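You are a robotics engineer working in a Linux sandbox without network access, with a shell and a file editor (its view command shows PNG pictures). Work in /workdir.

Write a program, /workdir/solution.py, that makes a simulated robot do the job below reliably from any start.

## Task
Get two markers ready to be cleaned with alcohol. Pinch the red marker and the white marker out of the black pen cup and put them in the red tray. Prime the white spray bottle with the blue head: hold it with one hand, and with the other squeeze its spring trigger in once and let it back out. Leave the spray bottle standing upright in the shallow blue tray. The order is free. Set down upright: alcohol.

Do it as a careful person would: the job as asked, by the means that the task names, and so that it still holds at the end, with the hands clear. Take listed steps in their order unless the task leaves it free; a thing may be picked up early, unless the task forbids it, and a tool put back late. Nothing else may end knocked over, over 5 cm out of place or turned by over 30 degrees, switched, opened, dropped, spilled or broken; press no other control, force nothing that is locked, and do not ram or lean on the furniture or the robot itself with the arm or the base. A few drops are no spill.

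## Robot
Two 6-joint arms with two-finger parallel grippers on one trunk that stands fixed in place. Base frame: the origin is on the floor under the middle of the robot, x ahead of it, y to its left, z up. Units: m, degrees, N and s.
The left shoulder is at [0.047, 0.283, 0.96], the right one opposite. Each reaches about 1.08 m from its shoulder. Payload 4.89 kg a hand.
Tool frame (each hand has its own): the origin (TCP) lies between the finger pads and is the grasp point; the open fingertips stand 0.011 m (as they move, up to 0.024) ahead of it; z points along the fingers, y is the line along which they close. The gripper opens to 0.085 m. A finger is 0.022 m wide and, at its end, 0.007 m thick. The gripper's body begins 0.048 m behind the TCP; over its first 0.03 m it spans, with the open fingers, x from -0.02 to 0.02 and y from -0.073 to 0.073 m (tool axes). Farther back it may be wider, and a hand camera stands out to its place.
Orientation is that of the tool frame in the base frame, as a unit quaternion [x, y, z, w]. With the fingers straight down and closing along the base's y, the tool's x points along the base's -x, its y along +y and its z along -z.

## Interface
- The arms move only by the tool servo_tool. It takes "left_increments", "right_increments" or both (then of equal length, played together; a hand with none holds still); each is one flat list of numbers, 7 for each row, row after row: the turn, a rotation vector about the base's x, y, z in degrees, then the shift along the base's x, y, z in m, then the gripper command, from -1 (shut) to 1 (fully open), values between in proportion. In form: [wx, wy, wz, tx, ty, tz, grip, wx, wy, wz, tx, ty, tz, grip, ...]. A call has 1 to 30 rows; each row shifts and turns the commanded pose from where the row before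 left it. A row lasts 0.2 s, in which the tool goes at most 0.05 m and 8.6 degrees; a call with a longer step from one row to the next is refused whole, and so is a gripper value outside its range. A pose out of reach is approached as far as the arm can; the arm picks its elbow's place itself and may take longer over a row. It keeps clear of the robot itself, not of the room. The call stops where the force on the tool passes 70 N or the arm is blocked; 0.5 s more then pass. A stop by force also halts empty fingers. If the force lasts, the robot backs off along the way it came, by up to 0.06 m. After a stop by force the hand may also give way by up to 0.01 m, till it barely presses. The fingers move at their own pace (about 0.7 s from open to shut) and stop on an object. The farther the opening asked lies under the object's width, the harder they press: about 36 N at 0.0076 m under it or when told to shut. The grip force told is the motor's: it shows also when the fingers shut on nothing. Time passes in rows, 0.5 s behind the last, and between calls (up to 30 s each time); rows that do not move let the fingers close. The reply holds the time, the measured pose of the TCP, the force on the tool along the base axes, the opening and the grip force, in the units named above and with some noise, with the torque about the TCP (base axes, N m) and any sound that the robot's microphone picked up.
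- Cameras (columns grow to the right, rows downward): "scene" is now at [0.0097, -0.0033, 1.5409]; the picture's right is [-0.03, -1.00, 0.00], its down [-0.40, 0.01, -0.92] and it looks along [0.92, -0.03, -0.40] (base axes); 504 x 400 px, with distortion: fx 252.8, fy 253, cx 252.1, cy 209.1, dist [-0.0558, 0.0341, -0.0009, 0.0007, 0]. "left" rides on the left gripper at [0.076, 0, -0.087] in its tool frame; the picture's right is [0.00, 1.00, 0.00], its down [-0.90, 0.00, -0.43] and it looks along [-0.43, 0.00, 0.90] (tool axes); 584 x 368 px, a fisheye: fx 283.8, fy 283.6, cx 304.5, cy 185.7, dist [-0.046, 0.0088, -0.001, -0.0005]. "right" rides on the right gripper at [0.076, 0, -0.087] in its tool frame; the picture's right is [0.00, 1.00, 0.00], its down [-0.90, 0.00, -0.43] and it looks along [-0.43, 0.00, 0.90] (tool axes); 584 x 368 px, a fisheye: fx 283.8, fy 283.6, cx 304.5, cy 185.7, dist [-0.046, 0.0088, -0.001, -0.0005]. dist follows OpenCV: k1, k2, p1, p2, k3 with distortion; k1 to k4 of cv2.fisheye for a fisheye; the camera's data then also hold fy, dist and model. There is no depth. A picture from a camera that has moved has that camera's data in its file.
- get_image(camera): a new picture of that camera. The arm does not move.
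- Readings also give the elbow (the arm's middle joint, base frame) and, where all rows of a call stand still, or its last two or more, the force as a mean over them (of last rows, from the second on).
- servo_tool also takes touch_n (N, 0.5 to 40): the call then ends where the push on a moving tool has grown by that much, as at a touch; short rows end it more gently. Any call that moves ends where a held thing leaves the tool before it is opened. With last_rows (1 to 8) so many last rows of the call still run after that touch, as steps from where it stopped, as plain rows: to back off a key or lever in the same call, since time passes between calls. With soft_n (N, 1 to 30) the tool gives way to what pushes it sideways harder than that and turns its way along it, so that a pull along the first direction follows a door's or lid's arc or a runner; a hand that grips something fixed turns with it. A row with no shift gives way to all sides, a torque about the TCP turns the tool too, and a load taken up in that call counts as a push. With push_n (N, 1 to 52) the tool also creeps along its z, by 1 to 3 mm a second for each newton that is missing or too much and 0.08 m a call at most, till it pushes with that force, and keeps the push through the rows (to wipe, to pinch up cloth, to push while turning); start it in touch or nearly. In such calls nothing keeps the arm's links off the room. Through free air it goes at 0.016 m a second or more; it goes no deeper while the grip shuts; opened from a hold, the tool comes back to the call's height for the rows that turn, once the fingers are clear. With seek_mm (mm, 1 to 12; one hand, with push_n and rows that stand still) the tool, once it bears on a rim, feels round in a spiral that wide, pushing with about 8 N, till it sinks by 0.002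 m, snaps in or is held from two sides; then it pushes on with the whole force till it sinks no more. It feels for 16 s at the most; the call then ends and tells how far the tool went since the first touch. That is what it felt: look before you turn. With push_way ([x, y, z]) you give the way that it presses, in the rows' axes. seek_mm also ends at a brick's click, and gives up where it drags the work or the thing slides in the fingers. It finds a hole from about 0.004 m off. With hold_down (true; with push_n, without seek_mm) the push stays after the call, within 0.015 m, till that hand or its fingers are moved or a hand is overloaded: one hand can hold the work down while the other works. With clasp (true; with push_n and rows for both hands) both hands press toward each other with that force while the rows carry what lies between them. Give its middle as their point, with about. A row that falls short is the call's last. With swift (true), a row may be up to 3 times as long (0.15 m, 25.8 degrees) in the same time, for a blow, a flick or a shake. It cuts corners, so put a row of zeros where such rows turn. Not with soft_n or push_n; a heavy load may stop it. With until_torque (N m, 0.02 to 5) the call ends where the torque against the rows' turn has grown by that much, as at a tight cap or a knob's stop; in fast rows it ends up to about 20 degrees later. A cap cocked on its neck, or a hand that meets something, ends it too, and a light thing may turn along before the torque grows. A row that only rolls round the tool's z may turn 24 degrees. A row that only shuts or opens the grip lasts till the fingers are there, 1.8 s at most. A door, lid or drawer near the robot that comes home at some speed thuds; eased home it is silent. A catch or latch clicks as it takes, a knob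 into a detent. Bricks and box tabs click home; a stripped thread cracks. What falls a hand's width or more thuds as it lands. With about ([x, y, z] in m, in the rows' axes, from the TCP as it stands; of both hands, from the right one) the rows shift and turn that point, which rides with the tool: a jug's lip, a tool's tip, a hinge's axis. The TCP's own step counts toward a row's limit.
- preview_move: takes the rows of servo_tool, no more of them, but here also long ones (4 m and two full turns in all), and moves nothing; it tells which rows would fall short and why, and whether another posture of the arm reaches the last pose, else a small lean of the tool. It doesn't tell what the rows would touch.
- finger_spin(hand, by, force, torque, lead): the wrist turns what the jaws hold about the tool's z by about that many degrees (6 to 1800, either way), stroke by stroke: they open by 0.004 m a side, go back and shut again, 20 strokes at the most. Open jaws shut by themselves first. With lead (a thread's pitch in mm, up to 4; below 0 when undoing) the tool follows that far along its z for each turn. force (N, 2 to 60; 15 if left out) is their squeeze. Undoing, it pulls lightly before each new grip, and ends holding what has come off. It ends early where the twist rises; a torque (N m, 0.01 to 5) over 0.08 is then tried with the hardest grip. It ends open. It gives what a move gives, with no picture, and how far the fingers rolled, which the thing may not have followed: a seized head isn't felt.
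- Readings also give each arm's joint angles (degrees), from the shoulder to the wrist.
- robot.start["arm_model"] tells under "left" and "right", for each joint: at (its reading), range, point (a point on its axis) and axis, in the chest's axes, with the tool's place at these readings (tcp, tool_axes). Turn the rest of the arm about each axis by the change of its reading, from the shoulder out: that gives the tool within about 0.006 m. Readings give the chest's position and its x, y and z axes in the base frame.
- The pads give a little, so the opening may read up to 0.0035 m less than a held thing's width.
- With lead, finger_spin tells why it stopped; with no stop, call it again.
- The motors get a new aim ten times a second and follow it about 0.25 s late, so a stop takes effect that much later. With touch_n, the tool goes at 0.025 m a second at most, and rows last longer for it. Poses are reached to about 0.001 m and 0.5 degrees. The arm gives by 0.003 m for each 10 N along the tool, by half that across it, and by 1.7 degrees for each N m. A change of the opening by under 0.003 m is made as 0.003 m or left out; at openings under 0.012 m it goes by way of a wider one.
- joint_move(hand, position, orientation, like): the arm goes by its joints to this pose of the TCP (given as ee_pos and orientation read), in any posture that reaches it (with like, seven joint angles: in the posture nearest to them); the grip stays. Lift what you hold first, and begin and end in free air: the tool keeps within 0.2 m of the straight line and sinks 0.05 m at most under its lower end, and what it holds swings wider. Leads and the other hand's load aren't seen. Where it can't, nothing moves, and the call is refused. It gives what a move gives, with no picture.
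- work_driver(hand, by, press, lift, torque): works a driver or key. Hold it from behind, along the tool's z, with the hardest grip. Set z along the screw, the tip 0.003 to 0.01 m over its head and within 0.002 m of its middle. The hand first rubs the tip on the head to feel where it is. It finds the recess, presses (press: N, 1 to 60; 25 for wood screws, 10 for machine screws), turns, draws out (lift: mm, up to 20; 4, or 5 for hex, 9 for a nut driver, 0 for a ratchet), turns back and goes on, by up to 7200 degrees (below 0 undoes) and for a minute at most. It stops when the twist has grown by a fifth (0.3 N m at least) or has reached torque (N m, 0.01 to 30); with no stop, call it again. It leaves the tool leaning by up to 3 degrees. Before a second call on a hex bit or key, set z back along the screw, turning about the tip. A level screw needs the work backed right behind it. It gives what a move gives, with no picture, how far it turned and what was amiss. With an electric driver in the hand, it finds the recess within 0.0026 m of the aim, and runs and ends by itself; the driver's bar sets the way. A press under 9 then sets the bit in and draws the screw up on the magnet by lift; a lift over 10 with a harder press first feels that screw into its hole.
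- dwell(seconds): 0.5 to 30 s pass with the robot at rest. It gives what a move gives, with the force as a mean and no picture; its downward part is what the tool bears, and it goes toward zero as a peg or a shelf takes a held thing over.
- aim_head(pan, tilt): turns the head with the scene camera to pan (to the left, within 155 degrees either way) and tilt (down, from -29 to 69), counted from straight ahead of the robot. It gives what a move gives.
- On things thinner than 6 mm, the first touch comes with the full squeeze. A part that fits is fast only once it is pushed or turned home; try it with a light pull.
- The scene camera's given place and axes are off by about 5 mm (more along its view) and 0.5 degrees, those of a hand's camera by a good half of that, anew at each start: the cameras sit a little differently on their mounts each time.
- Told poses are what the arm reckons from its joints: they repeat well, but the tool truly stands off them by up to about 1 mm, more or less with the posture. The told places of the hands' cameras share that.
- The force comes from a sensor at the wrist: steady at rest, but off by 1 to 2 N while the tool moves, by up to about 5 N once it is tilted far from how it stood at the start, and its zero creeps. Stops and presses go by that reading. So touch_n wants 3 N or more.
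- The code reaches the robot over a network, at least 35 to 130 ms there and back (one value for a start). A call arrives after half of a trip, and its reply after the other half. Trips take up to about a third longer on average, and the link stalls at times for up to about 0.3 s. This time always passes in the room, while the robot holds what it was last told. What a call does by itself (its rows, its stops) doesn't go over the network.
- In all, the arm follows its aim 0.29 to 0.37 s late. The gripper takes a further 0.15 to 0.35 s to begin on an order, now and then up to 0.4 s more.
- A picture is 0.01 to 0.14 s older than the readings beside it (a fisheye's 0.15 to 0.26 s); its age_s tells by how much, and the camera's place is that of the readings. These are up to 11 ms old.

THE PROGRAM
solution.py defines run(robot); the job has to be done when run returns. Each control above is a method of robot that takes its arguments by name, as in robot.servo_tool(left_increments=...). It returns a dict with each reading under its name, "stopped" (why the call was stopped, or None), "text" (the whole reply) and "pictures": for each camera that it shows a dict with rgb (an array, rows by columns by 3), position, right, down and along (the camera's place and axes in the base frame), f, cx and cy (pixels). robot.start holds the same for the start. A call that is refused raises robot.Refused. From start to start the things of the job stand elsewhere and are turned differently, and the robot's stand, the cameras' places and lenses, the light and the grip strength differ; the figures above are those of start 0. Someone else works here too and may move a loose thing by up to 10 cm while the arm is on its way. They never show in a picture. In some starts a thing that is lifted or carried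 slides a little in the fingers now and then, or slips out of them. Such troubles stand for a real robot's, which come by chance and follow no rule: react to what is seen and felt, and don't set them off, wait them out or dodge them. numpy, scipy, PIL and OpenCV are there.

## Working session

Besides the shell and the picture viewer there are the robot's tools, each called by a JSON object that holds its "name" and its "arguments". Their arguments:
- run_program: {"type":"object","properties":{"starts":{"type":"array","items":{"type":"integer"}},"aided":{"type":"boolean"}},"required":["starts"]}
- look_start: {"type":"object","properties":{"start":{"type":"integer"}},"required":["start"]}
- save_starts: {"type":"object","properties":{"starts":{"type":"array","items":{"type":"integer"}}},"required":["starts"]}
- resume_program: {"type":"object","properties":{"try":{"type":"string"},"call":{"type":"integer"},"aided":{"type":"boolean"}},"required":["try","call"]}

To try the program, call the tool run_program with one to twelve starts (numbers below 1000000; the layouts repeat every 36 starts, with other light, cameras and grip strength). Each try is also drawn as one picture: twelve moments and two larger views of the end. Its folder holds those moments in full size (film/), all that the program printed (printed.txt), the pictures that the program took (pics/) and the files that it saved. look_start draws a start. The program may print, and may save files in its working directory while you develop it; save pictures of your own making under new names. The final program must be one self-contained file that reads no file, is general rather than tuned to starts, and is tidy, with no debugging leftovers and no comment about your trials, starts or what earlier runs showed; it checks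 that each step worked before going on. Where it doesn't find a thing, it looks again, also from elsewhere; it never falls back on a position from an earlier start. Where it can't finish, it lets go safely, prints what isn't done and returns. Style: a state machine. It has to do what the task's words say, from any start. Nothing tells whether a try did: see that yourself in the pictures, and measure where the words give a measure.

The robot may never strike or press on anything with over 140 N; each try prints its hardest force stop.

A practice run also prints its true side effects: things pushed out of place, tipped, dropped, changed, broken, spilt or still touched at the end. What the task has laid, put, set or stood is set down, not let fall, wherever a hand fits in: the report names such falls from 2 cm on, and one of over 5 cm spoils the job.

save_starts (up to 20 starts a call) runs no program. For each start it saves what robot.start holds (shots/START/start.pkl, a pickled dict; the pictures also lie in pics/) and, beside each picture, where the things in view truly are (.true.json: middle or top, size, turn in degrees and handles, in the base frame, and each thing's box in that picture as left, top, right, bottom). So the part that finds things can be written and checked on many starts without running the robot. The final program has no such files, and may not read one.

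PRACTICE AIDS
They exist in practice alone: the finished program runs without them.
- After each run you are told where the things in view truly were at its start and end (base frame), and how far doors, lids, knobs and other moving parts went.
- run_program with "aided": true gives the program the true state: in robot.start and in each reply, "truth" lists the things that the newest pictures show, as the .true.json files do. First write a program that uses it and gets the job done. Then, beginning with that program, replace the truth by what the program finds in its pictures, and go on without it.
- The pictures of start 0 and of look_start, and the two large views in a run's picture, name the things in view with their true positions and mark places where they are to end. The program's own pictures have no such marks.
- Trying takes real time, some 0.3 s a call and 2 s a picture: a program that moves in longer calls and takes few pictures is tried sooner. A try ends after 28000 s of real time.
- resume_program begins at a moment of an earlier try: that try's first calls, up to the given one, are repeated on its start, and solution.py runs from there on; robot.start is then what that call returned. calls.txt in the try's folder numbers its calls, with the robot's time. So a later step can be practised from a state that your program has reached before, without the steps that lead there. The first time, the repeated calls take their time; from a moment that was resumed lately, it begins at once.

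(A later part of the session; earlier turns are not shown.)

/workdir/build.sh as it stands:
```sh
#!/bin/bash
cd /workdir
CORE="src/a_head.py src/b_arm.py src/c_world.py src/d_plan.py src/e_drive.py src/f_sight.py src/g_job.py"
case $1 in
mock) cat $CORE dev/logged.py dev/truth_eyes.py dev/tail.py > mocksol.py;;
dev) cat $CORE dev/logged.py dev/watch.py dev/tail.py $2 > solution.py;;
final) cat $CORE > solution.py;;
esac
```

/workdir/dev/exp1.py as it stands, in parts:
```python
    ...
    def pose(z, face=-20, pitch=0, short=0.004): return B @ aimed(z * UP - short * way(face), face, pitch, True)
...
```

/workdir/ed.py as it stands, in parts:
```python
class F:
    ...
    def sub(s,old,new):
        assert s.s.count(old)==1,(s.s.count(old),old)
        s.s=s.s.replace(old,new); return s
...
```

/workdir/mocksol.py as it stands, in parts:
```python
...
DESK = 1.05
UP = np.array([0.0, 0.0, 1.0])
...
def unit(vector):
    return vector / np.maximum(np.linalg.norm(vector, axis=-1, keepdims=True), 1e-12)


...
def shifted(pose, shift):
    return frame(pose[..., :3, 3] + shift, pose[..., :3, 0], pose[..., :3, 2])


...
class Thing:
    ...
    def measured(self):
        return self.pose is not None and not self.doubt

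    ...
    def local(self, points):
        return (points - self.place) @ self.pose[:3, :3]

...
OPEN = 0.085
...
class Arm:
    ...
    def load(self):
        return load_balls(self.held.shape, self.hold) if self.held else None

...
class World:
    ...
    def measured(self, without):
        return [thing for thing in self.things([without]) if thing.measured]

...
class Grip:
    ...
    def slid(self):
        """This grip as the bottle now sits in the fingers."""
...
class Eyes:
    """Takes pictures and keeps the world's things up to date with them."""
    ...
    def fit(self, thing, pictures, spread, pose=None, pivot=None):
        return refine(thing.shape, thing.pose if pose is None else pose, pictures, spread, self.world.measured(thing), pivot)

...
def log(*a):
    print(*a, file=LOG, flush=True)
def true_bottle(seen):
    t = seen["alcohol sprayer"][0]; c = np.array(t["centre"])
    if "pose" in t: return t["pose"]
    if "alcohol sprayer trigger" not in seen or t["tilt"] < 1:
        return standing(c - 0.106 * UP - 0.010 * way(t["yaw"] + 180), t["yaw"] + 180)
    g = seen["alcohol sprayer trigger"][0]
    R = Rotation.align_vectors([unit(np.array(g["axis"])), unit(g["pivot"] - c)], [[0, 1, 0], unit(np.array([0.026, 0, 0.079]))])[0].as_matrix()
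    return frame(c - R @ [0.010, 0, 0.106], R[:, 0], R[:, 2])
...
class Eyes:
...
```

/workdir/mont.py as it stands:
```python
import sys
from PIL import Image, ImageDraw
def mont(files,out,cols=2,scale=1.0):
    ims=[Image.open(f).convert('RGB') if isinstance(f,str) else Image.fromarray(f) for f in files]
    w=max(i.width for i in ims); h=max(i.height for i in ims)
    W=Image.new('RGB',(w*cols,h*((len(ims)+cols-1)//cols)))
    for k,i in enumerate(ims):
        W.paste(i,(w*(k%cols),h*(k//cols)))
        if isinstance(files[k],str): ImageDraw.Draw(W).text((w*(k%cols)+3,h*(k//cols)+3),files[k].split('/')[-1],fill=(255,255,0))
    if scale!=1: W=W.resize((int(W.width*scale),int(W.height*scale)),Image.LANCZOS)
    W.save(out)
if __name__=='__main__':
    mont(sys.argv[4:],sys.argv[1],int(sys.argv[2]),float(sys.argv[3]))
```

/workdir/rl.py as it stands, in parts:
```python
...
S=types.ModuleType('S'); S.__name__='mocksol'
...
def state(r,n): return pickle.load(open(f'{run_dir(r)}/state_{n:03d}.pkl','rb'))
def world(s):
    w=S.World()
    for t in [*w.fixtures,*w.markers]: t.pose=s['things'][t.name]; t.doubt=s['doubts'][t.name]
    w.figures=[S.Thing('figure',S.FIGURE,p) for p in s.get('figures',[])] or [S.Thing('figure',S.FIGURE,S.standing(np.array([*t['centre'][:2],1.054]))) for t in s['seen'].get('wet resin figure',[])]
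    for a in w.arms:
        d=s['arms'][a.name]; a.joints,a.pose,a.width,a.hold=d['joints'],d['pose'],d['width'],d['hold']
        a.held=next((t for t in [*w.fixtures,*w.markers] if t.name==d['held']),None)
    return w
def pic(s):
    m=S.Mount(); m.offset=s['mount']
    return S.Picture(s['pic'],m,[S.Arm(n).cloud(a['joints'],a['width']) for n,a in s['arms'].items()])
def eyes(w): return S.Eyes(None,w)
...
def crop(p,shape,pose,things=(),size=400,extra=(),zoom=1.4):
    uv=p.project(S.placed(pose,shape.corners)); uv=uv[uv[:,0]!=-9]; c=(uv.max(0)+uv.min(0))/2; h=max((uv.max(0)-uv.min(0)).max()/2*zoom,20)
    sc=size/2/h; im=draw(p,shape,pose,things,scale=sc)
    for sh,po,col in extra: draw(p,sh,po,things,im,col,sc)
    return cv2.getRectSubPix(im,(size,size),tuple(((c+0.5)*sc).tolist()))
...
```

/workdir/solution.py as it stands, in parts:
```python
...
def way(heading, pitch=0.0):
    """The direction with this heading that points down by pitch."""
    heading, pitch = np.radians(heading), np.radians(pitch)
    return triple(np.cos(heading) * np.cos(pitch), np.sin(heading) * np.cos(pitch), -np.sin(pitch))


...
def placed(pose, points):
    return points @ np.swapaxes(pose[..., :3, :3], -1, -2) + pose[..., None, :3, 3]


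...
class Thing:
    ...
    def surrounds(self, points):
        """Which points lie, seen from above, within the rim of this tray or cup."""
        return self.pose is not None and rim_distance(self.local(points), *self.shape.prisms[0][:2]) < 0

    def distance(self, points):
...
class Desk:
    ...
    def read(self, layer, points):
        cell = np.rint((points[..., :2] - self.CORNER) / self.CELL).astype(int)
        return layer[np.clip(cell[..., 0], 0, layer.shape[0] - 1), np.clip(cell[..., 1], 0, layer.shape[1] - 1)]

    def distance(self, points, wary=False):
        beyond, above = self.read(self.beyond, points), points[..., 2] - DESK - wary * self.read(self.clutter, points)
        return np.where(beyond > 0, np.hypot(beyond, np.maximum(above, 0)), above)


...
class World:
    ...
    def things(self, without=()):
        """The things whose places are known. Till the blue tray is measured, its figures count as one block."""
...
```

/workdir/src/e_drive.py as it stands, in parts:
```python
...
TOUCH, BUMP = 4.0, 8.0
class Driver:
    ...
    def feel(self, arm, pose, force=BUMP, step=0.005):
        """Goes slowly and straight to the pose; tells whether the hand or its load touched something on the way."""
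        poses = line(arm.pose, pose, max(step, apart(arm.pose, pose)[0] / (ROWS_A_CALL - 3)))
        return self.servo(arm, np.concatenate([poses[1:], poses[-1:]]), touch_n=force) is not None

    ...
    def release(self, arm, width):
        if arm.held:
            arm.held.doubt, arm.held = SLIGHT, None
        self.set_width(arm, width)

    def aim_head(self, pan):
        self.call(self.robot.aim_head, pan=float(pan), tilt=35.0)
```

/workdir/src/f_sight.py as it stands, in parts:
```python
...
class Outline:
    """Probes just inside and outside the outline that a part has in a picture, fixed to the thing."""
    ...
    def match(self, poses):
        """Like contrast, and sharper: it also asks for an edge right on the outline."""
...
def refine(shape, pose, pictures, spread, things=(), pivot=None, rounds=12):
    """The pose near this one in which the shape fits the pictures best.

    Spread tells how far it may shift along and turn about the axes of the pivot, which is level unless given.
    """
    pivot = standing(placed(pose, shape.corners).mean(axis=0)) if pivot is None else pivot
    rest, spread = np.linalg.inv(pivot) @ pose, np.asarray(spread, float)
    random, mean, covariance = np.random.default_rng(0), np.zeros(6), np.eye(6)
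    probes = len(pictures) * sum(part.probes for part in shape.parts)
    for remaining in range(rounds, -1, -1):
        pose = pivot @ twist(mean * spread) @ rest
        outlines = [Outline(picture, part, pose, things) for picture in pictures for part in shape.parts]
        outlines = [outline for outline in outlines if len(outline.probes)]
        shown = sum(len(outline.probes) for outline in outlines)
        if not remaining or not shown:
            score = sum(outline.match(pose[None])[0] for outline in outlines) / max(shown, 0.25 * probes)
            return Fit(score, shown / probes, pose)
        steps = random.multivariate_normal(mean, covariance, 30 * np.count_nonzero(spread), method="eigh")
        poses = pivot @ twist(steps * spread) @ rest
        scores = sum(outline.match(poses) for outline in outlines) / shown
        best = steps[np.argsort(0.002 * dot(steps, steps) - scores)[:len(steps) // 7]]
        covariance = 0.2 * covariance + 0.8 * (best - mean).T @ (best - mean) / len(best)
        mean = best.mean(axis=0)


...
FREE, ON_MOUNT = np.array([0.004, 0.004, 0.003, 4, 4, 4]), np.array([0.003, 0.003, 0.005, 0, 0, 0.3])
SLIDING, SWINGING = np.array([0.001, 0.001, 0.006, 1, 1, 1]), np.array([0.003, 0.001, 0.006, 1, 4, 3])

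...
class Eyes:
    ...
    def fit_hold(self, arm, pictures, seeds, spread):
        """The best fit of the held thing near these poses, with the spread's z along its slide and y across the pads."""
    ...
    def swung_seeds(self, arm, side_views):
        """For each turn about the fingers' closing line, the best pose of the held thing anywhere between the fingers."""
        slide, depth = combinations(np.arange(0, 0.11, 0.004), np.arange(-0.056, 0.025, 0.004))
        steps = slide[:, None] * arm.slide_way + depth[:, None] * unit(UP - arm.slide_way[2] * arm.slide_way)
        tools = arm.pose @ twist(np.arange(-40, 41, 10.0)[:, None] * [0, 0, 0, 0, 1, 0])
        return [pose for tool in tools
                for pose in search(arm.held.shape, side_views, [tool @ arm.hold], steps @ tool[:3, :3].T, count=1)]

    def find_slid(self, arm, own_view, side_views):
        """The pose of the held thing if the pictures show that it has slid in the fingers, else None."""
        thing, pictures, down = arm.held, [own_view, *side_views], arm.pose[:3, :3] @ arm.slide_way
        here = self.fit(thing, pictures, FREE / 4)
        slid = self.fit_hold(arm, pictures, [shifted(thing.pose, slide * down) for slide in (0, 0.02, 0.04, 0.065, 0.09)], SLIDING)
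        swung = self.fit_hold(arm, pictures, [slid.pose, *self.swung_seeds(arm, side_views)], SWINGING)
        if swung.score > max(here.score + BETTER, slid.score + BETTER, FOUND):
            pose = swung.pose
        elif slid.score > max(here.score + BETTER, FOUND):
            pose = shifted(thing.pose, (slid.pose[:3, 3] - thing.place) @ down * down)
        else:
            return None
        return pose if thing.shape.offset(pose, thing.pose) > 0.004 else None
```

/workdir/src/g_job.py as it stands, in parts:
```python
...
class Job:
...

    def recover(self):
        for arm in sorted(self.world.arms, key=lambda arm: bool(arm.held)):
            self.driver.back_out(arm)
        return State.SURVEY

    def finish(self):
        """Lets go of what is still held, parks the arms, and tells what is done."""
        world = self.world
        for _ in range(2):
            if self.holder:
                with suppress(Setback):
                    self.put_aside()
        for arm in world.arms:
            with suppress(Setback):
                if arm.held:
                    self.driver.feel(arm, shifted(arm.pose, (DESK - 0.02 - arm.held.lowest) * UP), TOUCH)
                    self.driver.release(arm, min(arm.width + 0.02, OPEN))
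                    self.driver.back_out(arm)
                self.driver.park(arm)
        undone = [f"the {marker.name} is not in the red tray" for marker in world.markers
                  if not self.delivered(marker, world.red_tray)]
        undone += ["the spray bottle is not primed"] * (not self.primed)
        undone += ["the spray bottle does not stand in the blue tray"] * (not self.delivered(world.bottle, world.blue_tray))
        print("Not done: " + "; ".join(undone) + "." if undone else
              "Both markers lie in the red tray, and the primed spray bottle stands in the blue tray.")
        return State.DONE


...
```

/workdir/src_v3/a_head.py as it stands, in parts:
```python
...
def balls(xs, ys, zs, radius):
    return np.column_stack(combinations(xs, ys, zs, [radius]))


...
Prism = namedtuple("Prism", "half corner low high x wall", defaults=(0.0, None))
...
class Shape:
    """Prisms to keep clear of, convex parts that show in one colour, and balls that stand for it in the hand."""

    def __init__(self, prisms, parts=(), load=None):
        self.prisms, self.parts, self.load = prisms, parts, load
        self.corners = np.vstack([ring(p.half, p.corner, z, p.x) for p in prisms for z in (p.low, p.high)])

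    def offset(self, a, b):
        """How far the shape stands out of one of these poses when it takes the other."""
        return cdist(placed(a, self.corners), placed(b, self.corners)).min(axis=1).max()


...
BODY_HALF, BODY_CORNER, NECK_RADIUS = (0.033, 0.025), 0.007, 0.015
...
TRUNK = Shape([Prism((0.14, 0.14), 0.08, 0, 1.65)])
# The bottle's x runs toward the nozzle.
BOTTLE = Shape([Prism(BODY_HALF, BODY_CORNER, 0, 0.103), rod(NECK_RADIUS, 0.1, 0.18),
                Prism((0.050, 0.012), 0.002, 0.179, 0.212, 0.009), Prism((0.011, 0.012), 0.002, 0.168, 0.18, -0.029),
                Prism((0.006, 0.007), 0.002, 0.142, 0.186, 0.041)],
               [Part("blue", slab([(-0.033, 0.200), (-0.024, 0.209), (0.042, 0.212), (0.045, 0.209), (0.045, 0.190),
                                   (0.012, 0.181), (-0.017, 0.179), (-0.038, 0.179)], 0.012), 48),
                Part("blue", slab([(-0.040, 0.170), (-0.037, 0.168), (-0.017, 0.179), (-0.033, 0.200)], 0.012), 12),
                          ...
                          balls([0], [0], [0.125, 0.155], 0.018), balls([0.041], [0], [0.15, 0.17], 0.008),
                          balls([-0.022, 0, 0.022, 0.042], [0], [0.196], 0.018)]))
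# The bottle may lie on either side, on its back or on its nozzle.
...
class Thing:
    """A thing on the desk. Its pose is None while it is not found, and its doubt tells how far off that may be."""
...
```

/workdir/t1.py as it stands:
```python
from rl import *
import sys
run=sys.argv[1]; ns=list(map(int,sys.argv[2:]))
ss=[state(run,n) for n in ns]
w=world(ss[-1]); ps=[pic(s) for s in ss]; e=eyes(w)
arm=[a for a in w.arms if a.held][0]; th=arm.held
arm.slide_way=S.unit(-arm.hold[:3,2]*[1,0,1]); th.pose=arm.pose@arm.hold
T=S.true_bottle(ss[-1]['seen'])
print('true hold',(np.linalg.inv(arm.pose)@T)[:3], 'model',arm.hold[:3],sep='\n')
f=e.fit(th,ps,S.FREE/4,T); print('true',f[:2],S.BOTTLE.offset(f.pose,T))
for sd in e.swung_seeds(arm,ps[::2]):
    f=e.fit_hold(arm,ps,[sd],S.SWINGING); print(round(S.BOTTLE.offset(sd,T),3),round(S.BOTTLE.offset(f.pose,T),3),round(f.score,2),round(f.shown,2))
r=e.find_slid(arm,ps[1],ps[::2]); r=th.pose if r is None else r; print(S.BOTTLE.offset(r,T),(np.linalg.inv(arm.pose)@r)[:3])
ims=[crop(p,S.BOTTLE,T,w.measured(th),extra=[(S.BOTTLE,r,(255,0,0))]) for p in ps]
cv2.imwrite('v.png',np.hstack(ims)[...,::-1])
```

```bash
cd /workdir && tac runs/017_start87/log.txt | sed '/== take_bottle/q' | tac | grep -v "cpu\|LAST" | cut -c1-200 | head -44; grep "measure spray" runs/017_start87/log.txt
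```

```text
== take_bottle
  [152] servo_tool t=432.9 [('l', 23)] L[0.3368, 0.3553, 1.4572] 0.0853/0.0 R[0.5478, -0.4112, 1.5303] 0.0853/0.1 
  [153] servo_tool t=436.4 [('r', 14)] L[0.3372, 0.3555, 1.4571] 0.0853/0.1 R[0.5649, -0.343, 1.6196] 0.0853/0.1 
  [154] joint_move t=438.2 [] L[0.3373, 0.3555, 1.4571] 0.0853/0.0 R[0.4371, -0.253, 1.4877] 0.0853/0.0 
  [155] servo_tool t=444.0 [('r', 26)] L[0.3372, 0.3555, 1.4571] 0.0853/0.0 R[0.6205, -0.1694, 1.1674] 0.0853/0.0 
  [156] get_image right
  * moved? spray bottle False 0.32/0.87 d4
  [157] servo_tool t=448.8 [('r', 20)] L[0.3372, 0.3555, 1.4571] 0.0853/0.1 R[0.6248, -0.0892, 1.1261] 0.0853/0.1 
  [158] servo_tool t=451.5 [('r', 7)] L[0.3372, 0.3555, 1.4571] 0.0853/0.0 R[0.6248, -0.0894, 1.1264] 0.066/33.1 
        alcohol s [0.616, -0.079, 1.156] y-1.0 t0 
  [159] servo_tool t=453.6 [('r', 7)] L[0.3373, 0.3555, 1.4571] 0.0853/0.0 R[0.6248, -0.0888, 1.166] 0.066/33.9 
        alcohol s [0.616, -0.079, 1.196] y-1.0 t1  | HOLD [0, -1, 2] F[0.0, -1.3, -2.7]
gripr75/-90
== stand_bottle
  [160] servo_tool t=461.4 [('l', 22)] L[0.8058, 0.0566, 1.3463] 0.0853/0.0 R[0.6249, -0.0889, 1.1659] 0.066/33.2 
        HOLD [0, -1, 2] F[0.1, -0.3, -2.5]
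  [161] servo_tool t=465.3 [('r', 16)] L[0.8058, 0.0568, 1.3464] 0.0853/0.0 R[0.7431, -0.176, 1.1987] 0.066/33.7 
        alcohol s [0.744, -0.163, 1.228] y-46.0 t0  | HOLD [1, -1, 2] F[-0.4, -0.9, -1.3]
  [162] servo_tool t=468.9 [('r', 15)] L[0.8058, 0.0569, 1.3464] 0.0853/0.1 R[0.8883, -0.2835, 1.2385] 0.066/33.6 
        alcohol s [0.899, -0.276, 1.268] y-101.0 t0  | HOLD [1, -1, 2] F[-0.2, -0.4, -1.7]
  [163] servo_tool t=470.8 [('r', 6)] L[0.8059, 0.0568, 1.3464] 0.0853/0.0 R[0.8884, -0.284, 1.1938] 0.066/33.6 
        alcohol s [0.9, -0.277, 1.223] y-102.0 t0  | HOLD [1, -1, 3] F[0.4, -1.2, -1.9]
  [164] get_image left
        alcohol s [0.9, -0.277, 1.224] y-102.0 t0 
  [165] get_image right
        alcohol s [0.899, -0.277, 1.224] y-102.0 t0 
  * hold slide 25 here 0.42 slid 0.40 swung 0.52 dist [0.47, 0.14] spray bottle [0.903, -0.285, 1.119] z[-0.09, 0.01, 1.0] y92 - ERR [6, 2, 1] off 26
  [166] servo_tool t=477.4 [('l', 12)] L[0.5749, 0.0411, 1.4691] 0.0853/0.0 R[0.8883, -0.2839, 1.1939] 0.066/33.4 
        HOLD [0, -1, 1] F[-0.4, -0.7, -1.8]
  [167] get_image left
  * hold slide 25 here 0.48 slid 0.48 swung 0.57 dist [0.47, 0.62, 0.13] spray bottle [0.9, -0.286, 1.118] z[-0.07, 0.0, 1.0] y93 - ERR [4, 1, 0] off 26
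== stand_bottle
  [168] servo_tool t=488.6 [('l', 13)] L[0.7692, 0.1972, 1.3852] 0.0853/0.0 R[0.8883, -0.2839, 1.1939] 0.066/34.0 
        HOLD [-4, 0, 6] F[-0.3, -0.8, -1.8]
  [169] servo_tool t=490.8 [('r', 8)] L[0.769, 0.1971, 1.3855] 0.0853/0.1 R[0.8898, -0.282, 1.1955] 0.066/33.7 
        alcohol s [0.904, -0.279, 1.224] y-116.0 t4  | HOLD [-3, 0, 6] F[-0.2, -0.7, -2.2]
  [170] get_image left
  [171] get_image right
  * hold slide 0 here 0.57 slid 0.58 swung 0.60 dist [0.62, 0.13] spray bottle [0.896, -0.286, 1.119] z[0.0, 0.0, 1.0] y78 - ERR [4, 0, 0] off 26
  * moved? blue tray False 0.52/0.81 d1
  [172] servo_tool t=497.4 [('r', 12)] L[0.769, 0.1969, 1.3855] 0.0853/0.1 R[0.89, -0.2823, 1.1432] 0.066/33.6 
        alcohol s [0.905, -0.279, 1.172] y-116.0 t4  | HOLD [-3, 1, 6] F[0.0, -0.7, -1.7]
  [173] servo_tool t=499.7 [('r', 15)] L[0.769, 0.1969, 1.3855] 0.0853/0.0 R[0.8898, -0.2818, 1.1322] 0.066/34.0 stopped in row 9 (right hand): the force on the tool changed by as much as was asked
        alcohol s [0.904, -0.278, 1.161] y-116.0 t4  | HOLD [-3, 1, 6] F[-0.3, 0.0, -1.2]
  * measure spray bottle [0.759, -0.081, 1.05] z[0.0, 0.0, 1.0] y-121 0.46/1.00 ERR [-2, -3, 0] off 5
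  * measure spray bottle [0.624, -0.082, 1.05] z[0.0, 0.0, 1.0] y179 0.37/1.00 ERR [0, -2, 0] off 3
  * measure spray bottle [0.896, -0.286, 1.054] z[0.0, 0.0, 1.0] y63 0.52/0.97 ERR [1, 0, 0] off 2
```

```bash
cd /workdir && python3 t1.py 017_start87 164 165 167 | tail -13; cp v.png v1.png; grep -n "get_image\|hold slide" runs/017_start84/log.txt | grep -B3 "slide 3[57]" | head -12 | cut -c1-90
```

```text
true (np.float32(0.47839284), 0.717948717948718) 0.0037152016571557
0.108 0.101 0.1 0.43
0.066 0.043 0.43 0.73
0.051 0.043 0.43 0.73
0.029 0.011 0.46 0.72
0.005 0.025 0.57 0.71
0.031 0.014 0.49 0.72
0.064 0.049 0.37 0.64
0.098 0.083 0.32 0.6
0.107 0.093 0.32 0.57
0.02552206334330809 [[ 0.122  0.513 -0.85   0.061]
 [ 0.968 -0.252 -0.013  0.   ]
 [-0.221 -0.821 -0.527  0.047]]
152:  [84] get_image right
171:  [93] get_image left
173:  [94] get_image right
174:  * hold slide 37 here 0.44 slid 0.56 swung 0.56 dist [0.5, 0.2] red marker [0.982, -0
177:  [96] get_image left
178:  * hold slide 35 here 0.37 slid 0.44 swung 0.43 dist [0.5, 0.66, 0.2] red marker [0.9
185:  [99] get_image left
186:  [100] get_image right
187:  * hold slide 35 here 0.30 slid 0.45 swung 0.56 dist [0.3, 0.18] red marker [0.914, -
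--
209:  [108] get_image scene
215:  [110] get_image left
```

View /workdir/v1.png

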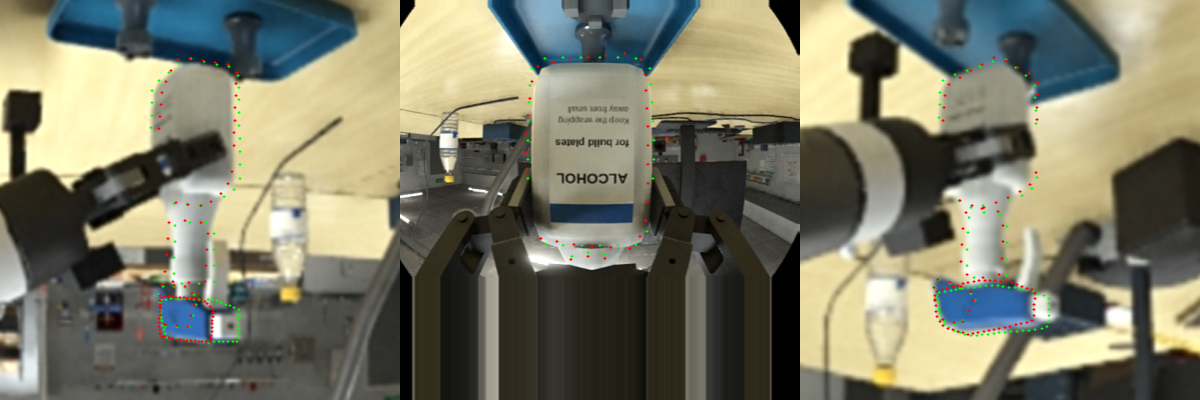

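```bash
cd /workdir && cat > t2.py <<'E'
from rl import *
import sys
rows=[]
for ns in [(93,94,96),(99,100,102)]:
    ss=[state('017_start84',n) for n in ns]
    w=world(ss[-1]); ps=[pic(s) for s in ss]; e=eyes(w)
    arm=[a for a in w.arms if a.held][0]; th=arm.held
    arm.slide_way=S.unit(-arm.hold[:3,2]*[1,0,1]); th.pose=arm.pose@arm.hold
    c=min((t['centre'] for t in ss[-1]['seen']['marker pen']),key=lambda c:np.linalg.norm(c-th.place))
    T=S.shifted(th.pose,c-th.place); print(arm.hold[:3], th.local(np.array(c)))
    r=S.shifted(T,-0.035*T[:3,2])
    print([[round(float(x),2) for x in e.fit(th,[p],S.FREE/4,q)[:2]] for p in ps for q in (T,r)])
    rows.append(np.hstack([crop(p,th.shape,T,w.measured(th),extra=[(th.shape,r,(0,0,255))],zoom=1.7) for p in ps]))
cv2.imwrite('v.png',np.vstack(rows)[...,::-1])
E
python3 t2.py
```

```text
[[ 0.     0.5    0.866 -0.035]
 [ 1.    -0.     0.    -0.   ]
 [ 0.     0.866 -0.5    0.035]] [ 0.001  0.002 -0.002]
[[0.52, 0.78], [0.41, 0.83], [0.46, 0.6], [0.63, 0.65], [0.24, 0.67], [0.12, 0.62]]Traceback (most recent call last):
  File "/workdir/t2.py", line 5, in <module>
    ss=[state('017_start84',n) for n in ns]
        ~~~~~^^^^^^^^^^^^^^^^^
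  File "/workdir/rl.py", line 8, in state
    def state(r,n): return pickle.load(open(f'{run_dir(r)}/state_{n:03d}.pkl','rb'))
                                       ~~~~^^^^^^^^^^^^^^^^^^^^^^^^^^^^^^^^^^^^^^^^
FileNotFoundError: [Errno 2] No such file or directory: '/workdir/runs/017_start84/state_102.pkl'
```

View /workdir/v.png

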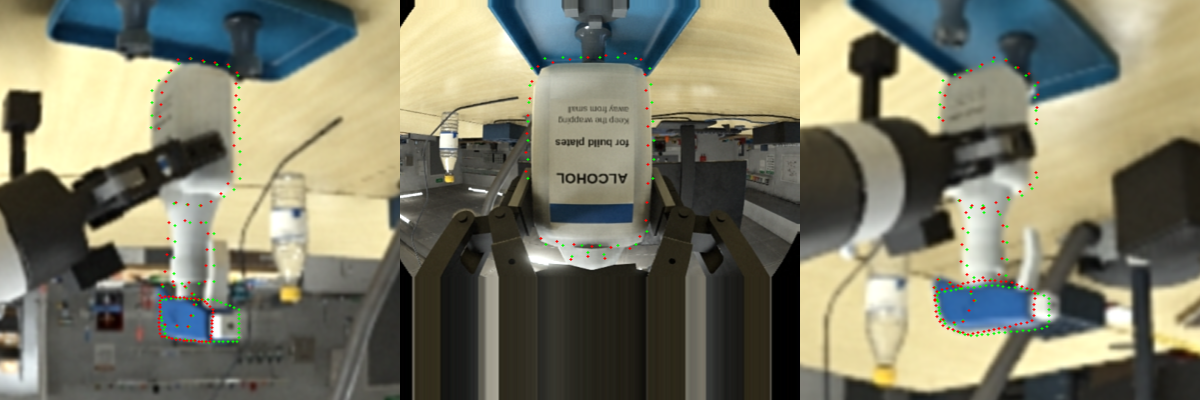

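```bash
cd /workdir && n=$(ls runs/017_start84/state_10[1-4]* | head -1 | grep -o '1[0-9][0-9]\.' | tr -d .); sed -i "s/(99,100,102)/(99,100,$n)/" t2.py && python3 t2.py | tail -1
```

```text
[[0.57, 0.71], [0.46, 0.88], [0.52, 0.6], [0.58, 0.54], [0.39, 0.79], [0.2, 0.86]]
```

View /workdir/v.png

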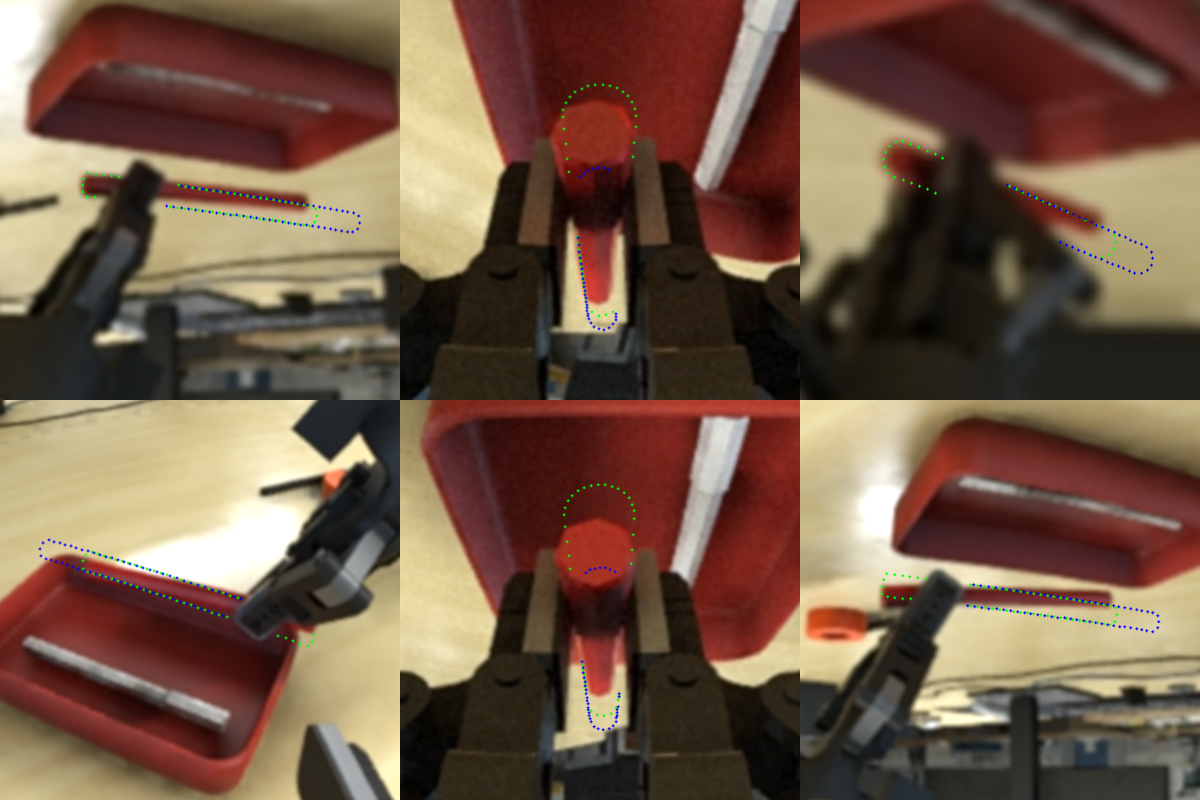

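```bash
cd /workdir && cat > t.py <<'E'
from ed import F
with F('src/a_head.py') as f:
    f.sub('''    """Prisms to keep clear of, convex parts that show in one colour, and balls that stand for it in the hand."""

    def __init__(self, prisms, parts=(), load=None):
        self.prisms, self.parts, self.load = prisms, parts, load
''','''    """Prisms to keep clear of, convex parts that show in one colour, and balls that stand for it in the hand.

    A screen is a piece of the thing itself that may hide its parts.
    """

    def __init__(self, prisms, parts=(), load=None, screens=()):
        self.prisms, self.parts, self.load, self.screens = prisms, parts, load, screens
''')
    f.sub("""# The bottle's x runs toward the nozzle.
""","""# The bottle's x runs toward the nozzle.
NOZZLE = Shape([Prism((0.0055, 0.009), 0.002, 0.192, 0.210, 0.0535)])
""")
    f.sub("""balls([-0.022, 0, 0.022, 0.042], [0], [0.196], 0.018)]))""","""balls([-0.022, 0, 0.022, 0.042], [0], [0.196], 0.018)]), [NOZZLE])""")
with F('src/f_sight.py') as f:
    f.sub("""        outlines = [Outline(picture, part, pose, things) for picture""","""        screens = things if things is None else [*things, *(Thing("", screen, pose) for screen in shape.screens)]
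        outlines = [Outline(picture, part, pose, screens) for picture""")
    f.sub("SLIDING, SWINGING = np.array([0.001, 0.001, 0.006, 1, 1, 1]), np.array([0.003, 0.001, 0.006, 1, 4, 3])",
          "SLIDING, SWINGING = np.array([0.001, 0.001, 0.006, 0.5, 1, 0]), np.array([0.003, 0.001, 0.006, 0.5, 4, 0])\nSPINNING = np.array([0, 0, 0, 0.5, 0, 3])")
    f.sub("""        swung = self.fit_hold(arm, pictures, [slid.pose, *self.swung_seeds(arm, side_views)], SWINGING)
""","""        spread = SWINGING + SPINNING * (thing.shape is BOTTLE and arm.width < 2 * BODY_HALF[1] - 0.004)
        swung = self.fit_hold(arm, pictures, [thing.pose, slid.pose, *self.swung_seeds(arm, side_views)], spread)
""")
with F('dev/watch.py') as f: pass
E
python3 t.py
cat > ts.py <<'E'
"""regression of find_slid on stored aided runs: caches the fits"""
from rl import *
import sys,time,os
from multiprocessing import Pool
def cases(d):
    ns=[];out=[]
    for l in open(d+'/log.txt'):
        m=re.match(r'  \[(\d+)\] get_image',l)
        if m: ns.append(int(m.group(1)))
        if '* hold slide' in l and 'ERR' in l:
            k=l.split('dist')[1].split(']')[0].count(',')+1
            if k>1: out.append((d,ns[-k:]))
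    return out
def one(c):
    d,ns=c
    ss=[pickle.load(open(f'{d}/state_{n:03d}.pkl','rb')) for n in ns]
    w=world(ss[-1]); ps=[pic(s) for s in ss]; e=eyes(w)
    arm=[a for a in w.arms if a.held][0]; th=arm.held
    arm.slide_way=S.unit(-arm.hold[:3,2]*[1,0,1]); th.pose=arm.pose@arm.hold
    seen=ss[-1]['seen']
    def err(p):
        if th.shape is S.BOTTLE: return round(1000*S.BOTTLE.offset(p,S.true_bottle(seen)))
        return round(1000*min(np.linalg.norm(p[:3,3]-t['centre']) for t in seen['marker pen']))
    fits=[]; fh=e.fit_hold; ft=e.fit
    def hold(*a): r=fh(*a); fits.append(r); return r
    e.fit_hold=hold; here=ft(th,ps,S.FREE/4)
    r=e.find_slid(arm,ps[1],ps[::2])
    return dict(id=f'{d[5:8]}_{d.split("start")[1]} {ns} {th.name[:5]}',was=err(th.pose),got=None if r is None else err(r),
        fits=[(round(float(f.score),2),round(f.shown,2),err(f.pose)) for f in (here,*fits)])
if __name__=='__main__':
    cs=[c for pat in sys.argv[1:] for d in sorted(glob.glob(f'runs/{pat}*')) for c in cases(d)]
    with Pool(2) as p: rs=p.map(one,cs)
    pickle.dump(rs,open('ts.pkl','wb')); print(len(rs),'cases')
    for r in rs:
        if r['was']>8 or r['got'] is not None: print(r['id'],r['was'],'->',r['got'],*[f'{a}/{b}:{c}' for a,b,c in r['fits']])
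E
OMP_NUM_THREADS=1 timeout 575 python3 ts.py 013 014 015 017
```

```text
147 cases
013_61 [156, 157] spray 10 -> None 0.57/0.64:6 0.56/0.64:4 0.57/0.63:6
013_62 [157, 158] spray 9 -> None 0.48/0.69:2 0.49/0.68:2 0.49/0.69:2
013_66 [147, 148] spray 16 -> 2 0.17/0.65:18 0.42/0.69:3 0.42/0.69:4
013_66 [147, 148, 150] spray 17 -> 2 0.14/0.75:18 0.43/0.78:4 0.43/0.78:5
013_68 [178, 179] spray 37 -> 14 0.1/0.65:40 0.13/0.73:36 0.29/0.77:14
014_68 [136, 137] spray 108 -> 7 0.02/0.59:108 0.13/0.84:104 0.49/0.68:7
014_68 [143, 144] spray 112 -> 5 0.03/0.31:111 0.13/0.83:123 0.44/0.73:5
014_68 [143, 144, 147] spray 111 -> 6 0.01/0.51:111 0.11/0.83:122 0.47/0.75:6
014_68 [154, 155] spray 68 -> 4 0.26/0.77:67 0.26/0.76:67 0.38/0.77:4
014_68 [154, 155, 157] spray 67 -> 6 0.25/0.8:65 0.26/0.84:61 0.47/0.8:6
014_68 [201, 202] spray 24 -> 2 0.13/0.61:24 0.56/0.72:3 0.57/0.72:4
014_68 [201, 202, 205] spray 23 -> 2 0.12/0.73:23 0.6/0.78:2 0.61/0.78:3
015_70 [186, 187] spray 33 -> 4 0.12/0.61:33 0.65/0.62:6 0.65/0.62:7
015_70 [186, 187, 190] spray 33 -> 2 0.09/0.71:33 0.63/0.7:4 0.63/0.71:6
015_74 [119, 120] spray 44 -> 5 0.11/0.61:46 0.4/0.81:11 0.54/0.82:5
015_74 [119, 120, 122] spray 44 -> 5 0.07/0.7:44 0.42/0.83:11 0.51/0.83:5
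015_74 [130, 131] spray 27 -> 6 0.11/0.81:27 0.4/0.79:14 0.56/0.8:6
015_74 [130, 131, 133] spray 27 -> 7 0.18/0.8:27 0.42/0.79:13 0.59/0.8:7
015_74 [274, 275] spray 10 -> 5 0.42/0.66:5 0.54/0.67:3 0.54/0.67:3
015_74 [274, 275, 277] spray 11 -> 5 0.42/0.76:4 0.52/0.76:3 0.53/0.76:4
017_76 [109, 110] spray 11 -> None 0.45/0.73:11 0.44/0.72:12 0.46/0.73:9
017_80 [49, 50] white 8 -> 9 0.63/0.73:5 0.83/0.73:5 0.86/0.72:4
017_84 [93, 94] red m 3 -> 33 0.44/0.68:4 0.57/0.67:34 0.55/0.71:36
017_84 [93, 94, 96] red m 3 -> 32 0.37/0.68:3 0.44/0.66:33 0.43/0.64:30
017_84 [99, 100] red m 33 -> 3 0.3/0.66:33 0.45/0.69:20 0.55/0.67:3
017_84 [99, 100, 103] red m 34 -> 2 0.21/0.72:33 0.37/0.73:20 0.49/0.7:2
017_84 [110, 111] red m 33 -> 2 0.3/0.63:32 0.51/0.69:6 0.59/0.65:2
017_84 [110, 111, 114] red m 33 -> 3 0.26/0.69:32 0.48/0.72:7 0.56/0.69:3
017_84 [212, 213] spray 40 -> 3 0.09/0.67:42 0.46/0.61:2 0.47/0.61:3
017_84 [212, 213, 215] spray 40 -> 3 0.08/0.75:42 0.49/0.69:3 0.5/0.69:4
017_87 [170, 171] spray 26 -> None 0.55/0.57:27 0.56/0.57:26 0.56/0.57:26
```

```bash
cd /workdir && cat > ts2.py <<'E'
from ts import *
def one(c):
    d,ns=c
    ss=[pickle.load(open(f'{d}/state_{n:03d}.pkl','rb')) for n in ns]
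    w=world(ss[-1]); arm=[a for a in w.arms if a.held][0]; th=arm.held
    if th.shape is S.BOTTLE or len(ns)>2: return None
    ps=[pic(s) for s in ss]; e=eyes(w); seen=ss[-1]['seen']
    arm.slide_way=S.unit(-arm.hold[:3,2]*[1,0,1]); th.pose=arm.pose@arm.hold
    def err(p): return round(1000*min(np.linalg.norm(p[:3,3]-t['centre']) for t in seen['marker pen']))
    if err(th.pose)>6: return None
    hold=arm.hold; sh=th.shape; out={}
    for v in ('both','side','red'):
        if v=='red':
            if 'red' not in th.name: out[v]=out['both']; continue
            th.shape=S.Shape(sh.prisms,[sh.parts[0],sh.parts[0]._replace(colour='red')],sh.load)
        ft=S.Eyes.fit
        e.fit=(lambda t,p,*a: ft(e,t,p[1:],*a)) if v=='side' else (lambda t,p,*a: ft(e,t,p,*a))
        out[v]=[]
        for s in (0,0.022):
            arm.hold=S.shifted(hold,-s*arm.slide_way); th.pose=arm.pose@arm.hold
            r=e.find_slid(arm,ps[1],ps[::2]); out[v].append(err(th.pose if r is None else r))
    return f'{d[5:8]}_{d.split("start")[1]} {ns} {th.name[:5]}',out
if __name__=='__main__':
    cs=[c for pat in sys.argv[1:] for d in sorted(glob.glob(f'runs/{pat}*')) for c in cases(d)]
    with Pool(2) as p: rs=[r for r in p.map(one,cs) if r]
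    print(len(rs))
    for v in ('both','side','red'):
        a=np.array([r[1][v] for r in rs]); print(v,a.mean(0),(a>8).sum(0))
    for r in rs:
        if max(map(max,r[1].values()))>8: print(*r)
E
OMP_NUM_THREADS=1 timeout 575 python3 ts2.py 013 015 017
```

```text
43
both [2.326 5.535] [1 7]
side [2.047 6.023] [1 9]
red [2.326 5.256] [1 6]
013_59 [89, 90] red m {'both': [4, 9], 'side': [4, 6], 'red': [4, 9]}
013_61 [87, 88] red m {'both': [1, 9], 'side': [1, 9], 'red': [1, 8]}
013_67 [53, 54] white {'both': [1, 3], 'side': [1, 21], 'red': [1, 3]}
013_68 [88, 89] red m {'both': [1, 23], 'side': [1, 23], 'red': [1, 23]}
013_69 [50, 51] white {'both': [4, 9], 'side': [4, 25], 'red': [4, 9]}
015_73 [86, 87] red m {'both': [1, 15], 'side': [1, 13], 'red': [1, 16]}
015_74 [49, 50] white {'both': [1, 3], 'side': [1, 22], 'red': [1, 3]}
015_75 [46, 47] white {'both': [1, 3], 'side': [19, 19], 'red': [1, 3]}
017_80 [86, 87] red m {'both': [2, 7], 'side': [2, 21], 'red': [2, 7]}
017_84 [93, 94] red m {'both': [33, 35], 'side': [3, 3], 'red': [33, 35]}
017_87 [86, 87] red m {'both': [2, 47], 'side': [2, 22], 'red': [2, 39]}
```

```bash
cd /workdir && cat > t.py <<'E'
from ed import F
with F('src/e_drive.py') as f:
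    f.sub("""    def aim_head(self""",'''    def let_go(self, arm):
        """Lowers whatever the fingers pinch till it is borne, and opens them a little."""
        self.feel(arm, shifted(arm.pose, (DESK - arm.pose[2, 3]) * UP), TOUCH)
        self.release(arm, min(arm.width + 0.02, OPEN))

    def aim_head(self''')
with F('src/g_job.py') as f:
    f.sub("""    def recover(self):
        for arm in sorted(self.world.arms, key=lambda arm: bool(arm.held)):
""",'''    def recover(self):
        """Draws the hands clear. Fingers that have lost their load may have shut on a thin part of it."""
        for arm in sorted(self.world.arms, key=lambda arm: bool(arm.held)):
            if not arm.held and arm.width > arm.asked_width + 0.002:
                self.driver.let_go(arm)
''')
    f.sub("""                    self.driver.feel(arm, shifted(arm.pose, (DESK - 0.02 - arm.held.lowest) * UP), TOUCH)
                    self.driver.release(arm, min(arm.width + 0.02, OPEN))
""","""                    self.driver.let_go(arm)
""")
E
python3 t.py; cat resume.py | head -40
```

```text
"""resume.py RUN CALL FIRST_STATE [primed]: a dev build that goes on from that call of that run"""
import sys,glob,pickle,base64,numpy as np,subprocess,re
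r,call,first=sys.argv[1],int(sys.argv[2]),sys.argv[3]
n=max(k for k in (int(f[-7:-4]) for f in glob.glob(f'runs/{r}/state_*.pkl')) if k<=call) if len(sys.argv)<6 else int(sys.argv[5])
s=pickle.load(open(f'runs/{r}/state_{n:03d}.pkl','rb')); d=np.load(f'runs/{r}/desk.npz')
L=lambda x:None if x is None else np.asarray(x).tolist()
data=dict(things={k:L(v) for k,v in s['things'].items()},doubts=s['doubts'],figures=[L(f) for f in s['figures']],seen=s['seen'],
  arms={k:dict(held=a['held'],hold=L(a['hold']),width=a['width'],pose=L(a['pose'])) for k,a in s['arms'].items()},top=np.packbits(d['top']).tobytes(),bare=np.packbits(d['bare']).tobytes())
open('dev/extra.py','w').write(f'''
def restore(job):
    import base64, zlib
    d = pickle.loads(zlib.decompress(base64.b64decode({base64.b64encode(__import__('zlib').compress(pickle.dumps(data)))!r}))); w = job.world
    job.driver.robot.seen = {{**d["seen"], **job.driver.robot.seen}}; job.driver.robot.n = {call}
    A = lambda x: None if x is None else np.array(x)
    w.desk = Desk(*[np.unpackbits(np.frombuffer(d[k], np.uint8)).reshape(210, 320) > 0 for k in ("top", "bare")]); job.mapped = True
    np.savez_compressed("desk.npz", top=w.desk.beyond < 0, bare=w.desk.room > 0)
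    for t in w.fixtures + w.markers: t.pose, t.doubt = A(d["things"][t.name]), d["doubts"][t.name]
    w.figures = [Thing("figure", FIGURE, A(p)) for p in d["figures"]]
    job.set_down = {{m for m in w.markers if m.pose is not None and w.red_tray.surrounds(m.place)}}; job.primed = {len(sys.argv)>4 and sys.argv[4]=='1'}
    for a in w.arms:
        e = d["arms"][a.name]
        if e["held"]:
            a.held = next(t for t in w.fixtures + w.markers if t.name == e["held"]); a.hold = A(e["hold"]); a.held_width = e["width"]; a.asked_width = 0.0
            a.slide_way = unit(-a.hold[:3, 2] * [1, 0, 1]); a.held.pose = a.pose @ a.hold; job.set_down.discard(a.held)
            if a.held is w.bottle: job.grip = min((g for g in job.grips if g.arm is a and g.flipped == a.flipped), key=lambda g: np.abs(g.pose @ a.hold - np.eye(4)).sum())
    search = job.search
    def once():
        job.search = search; job.driver.call(job.driver.robot.dwell, seconds=1.5); return State.{first}
    job.search = once
''')
subprocess.run(['./build.sh','dev','dev/extra.py']); print('state',n)
```

```bash
cd /workdir && sed -i 's/if not arm.held and arm.width > arm.asked_width + 0.002:/if not arm.held and arm.asked_width == 0 and arm.width > 0.002:/' src/g_job.py && python3 resume.py 017_start80 127 RECOVER 1
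```

```text
state 119
```

{"name": "resume_program", "arguments": {"try": "017_start80", "call": 127, "aided": true}}

```text
start 80: the program ran to its end; ended at 529 s after 54 calls; force stops 0; side effects: none; picture: runs/018_start80/film.png
truly, at the start (base frame, m): alcohol sprayer middle [0.809, -0.085, 1.156], turned 62.0 degrees; alcohol sprayer trigger middle [0.795, -0.112, 1.217], turned to -0.0 degrees (shut 0.0, open 20.0); drip tray top [0.701, -0.292, 1.054], turned -80.0 degrees; marker pen middle [0.874, 0.13, 1.129], turned 0.0 degrees; red tray middle [0.735, 0.447, 1.067], turned 66.0 degrees; marker pen middle [0.853, 0.142, 1.129], turned 0.0 degrees; wet resin figure middle [0.691, -0.233, 1.08], turned 100.0 degrees
truly, at the end (base frame, m): alcohol sprayer middle [0.69, -0.285, 1.16], turned 17.0 degrees; alcohol sprayer trigger middle [0.661, -0.294, 1.221], turned to -0.0 degrees (shut 0.0, open 20.0); drip tray top [0.701, -0.292, 1.054], turned -80.0 degrees; marker pen middle [0.752, 0.439, 1.061], turned -25.0 degrees; red tray middle [0.735, 0.446, 1.067], turned 66.0 degrees; marker pen middle [0.721, 0.456, 1.061], turned 155.0 degrees
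truly, parts that move: alcohol sprayer trigger turns from 0 (shut) to 20 (open) degrees: -0 at the start, -0 to 20 on the way, -0 at the end
SEARCH: the spray bottle slipped out of the right hand
Both markers lie in the red tray, and the primed spray bottle stands in the blue tray.
```

```bash
cd /workdir && grep -v "cpu\|LAST" runs/018_start80/log.txt | head -22 | cut -c1-190
```

```text
  [128] dwell t=359.2 [] L[0.5145, 0.0287, 1.3147] 0.0851/0.0 R[0.744, -0.1107, 1.1876] 0.0067/35.1 
        alcohol s [0.739, -0.077, 1.157] y120.0 t1  | marker pe [0.752, 0.439, 1.061] y-25.0 t89  | red tray [0.735, 0.446, 1.067] y66.0 t0  | marker pe [0.721, 0.456, 1.061] y155.0 t89  | w
== recover
  [129] servo_tool t=360.4 [('r', 29)] L[0.5144, 0.0287, 1.3147] 0.0851/0.1 R[0.7441, -0.1111, 1.1862] 0.0067/35.3 stopped in row 3 (right hand): the force on the tool changed by as much as 
        alcohol s [0.739, -0.077, 1.156] y120.0 t0 
  [130] servo_tool t=363.2 [('r', 7)] L[0.5144, 0.0287, 1.3147] 0.0851/0.1 R[0.7441, -0.1112, 1.1862] 0.0269/0.1 
        alcohol s [0.738, -0.076, 1.156] y120.0 t0 
  [131] servo_tool t=367.7 [('r', 19)] L[0.5145, 0.0287, 1.3147] 0.0851/0.0 R[0.666, -0.1541, 1.2006] 0.0269/0.1 
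== survey
  [132] servo_tool t=372.1 [('l', 18)] L[0.5468, 0.412, 1.5305] 0.0851/0.0 R[0.6661, -0.154, 1.2005] 0.0269/0.1 
  [133] servo_tool t=374.2 [('r', 7)] L[0.5469, 0.4118, 1.5305] 0.0851/0.1 R[0.6414, -0.2087, 1.2819] 0.0269/0.1 
  [134] servo_tool t=377.8 [('r', 14)] L[0.5467, 0.4118, 1.5305] 0.0851/0.1 R[0.5472, -0.4123, 1.5296] 0.0269/0.0 
  [135] aim_head t=378.9 [] L[0.5469, 0.4118, 1.5305] 0.0851/0.1 R[0.5474, -0.4122, 1.5295] 0.0269/0.0 
  [136] get_image scene
  * locate spray bottle [0.738, -0.066, 1.05] z[0.0, 0.0, 1.0] y-56 0.61/1.00 ERR [5, 1, 0] off 9
== choose
== measure
  [137] servo_tool t=383.0 [('r', 7)] L[0.5468, 0.4118, 1.5305] 0.0851/0.0 R[0.5474, -0.4122, 1.5295] 0.0851/0.0 
  [138] servo_tool t=387.1 [('r', 17)] L[0.5466, 0.4117, 1.5306] 0.0851/0.1 R[0.5818, -0.1161, 1.214] 0.0851/0.1 
  [139] get_image right
  [140] servo_tool t=389.4 [('r', 6)] L[0.5467, 0.4117, 1.5306] 0.0851/0.2 R[0.5815, -0.1164, 1.2592] 0.0851/0.1 
  [141] servo_tool t=395.6 [('r', 27)] L[0.5468, 0.4116, 1.5306] 0.0851/0.0 R[0.6661, -0.147, 1.5925] 0.0851/0.0 
```

```bash
cd /workdir && cat > dev/shift.py <<'E'

def restore(job):
    w = job.world; rnd = np.random.default_rng(int(abs(job.driver.robot.start["right_ee_pos"][0]) * 1e5 + np.asarray(job.driver.robot.start["pictures"]["scene"]["rgb"]).sum()) % 2**31)
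    events = {"pinch_marker": lambda: [w.cup] + [m for m in w.markers if w.cup.surrounds(m.place)], "take_bottle": lambda: [w.bottle],
              "lay_marker": lambda: [w.red_tray] + [m for m in w.markers if not any(a.held is m for a in w.arms) and w.red_tray.surrounds(m.place)],
              "stand_bottle": lambda: [w.blue_tray] + w.figures}
    for name in rnd.permutation(list(events))[:2]:
        def wrap(f, name=name):
            def g():
                setattr(job, name, f); group = events[name]()
                for _ in range(30):
                    d = rnd.uniform(0.03, 0.1) * way(rnd.uniform(0, 360)); c = placed(shifted(group[0].pose, d), group[0].shape.corners)
                    if all(t.distance(c).min() > 0.02 for t in w.things(group + [a.held for a in w.arms])) and w.desk.read(w.desk.beyond, c).max() < 0: break
                for t in group: t.pose = shifted(t.pose, d)
                print("SHIFT", name, d.round(3)); log("SHIFT", name, d.round(3))
                return f()
            return g
        setattr(job, name, wrap(getattr(job, name)))
E
./build.sh dev dev/shift.py && python3 -c "import ast;ast.parse(open('solution.py').read())"
```

```text
(no output)
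```

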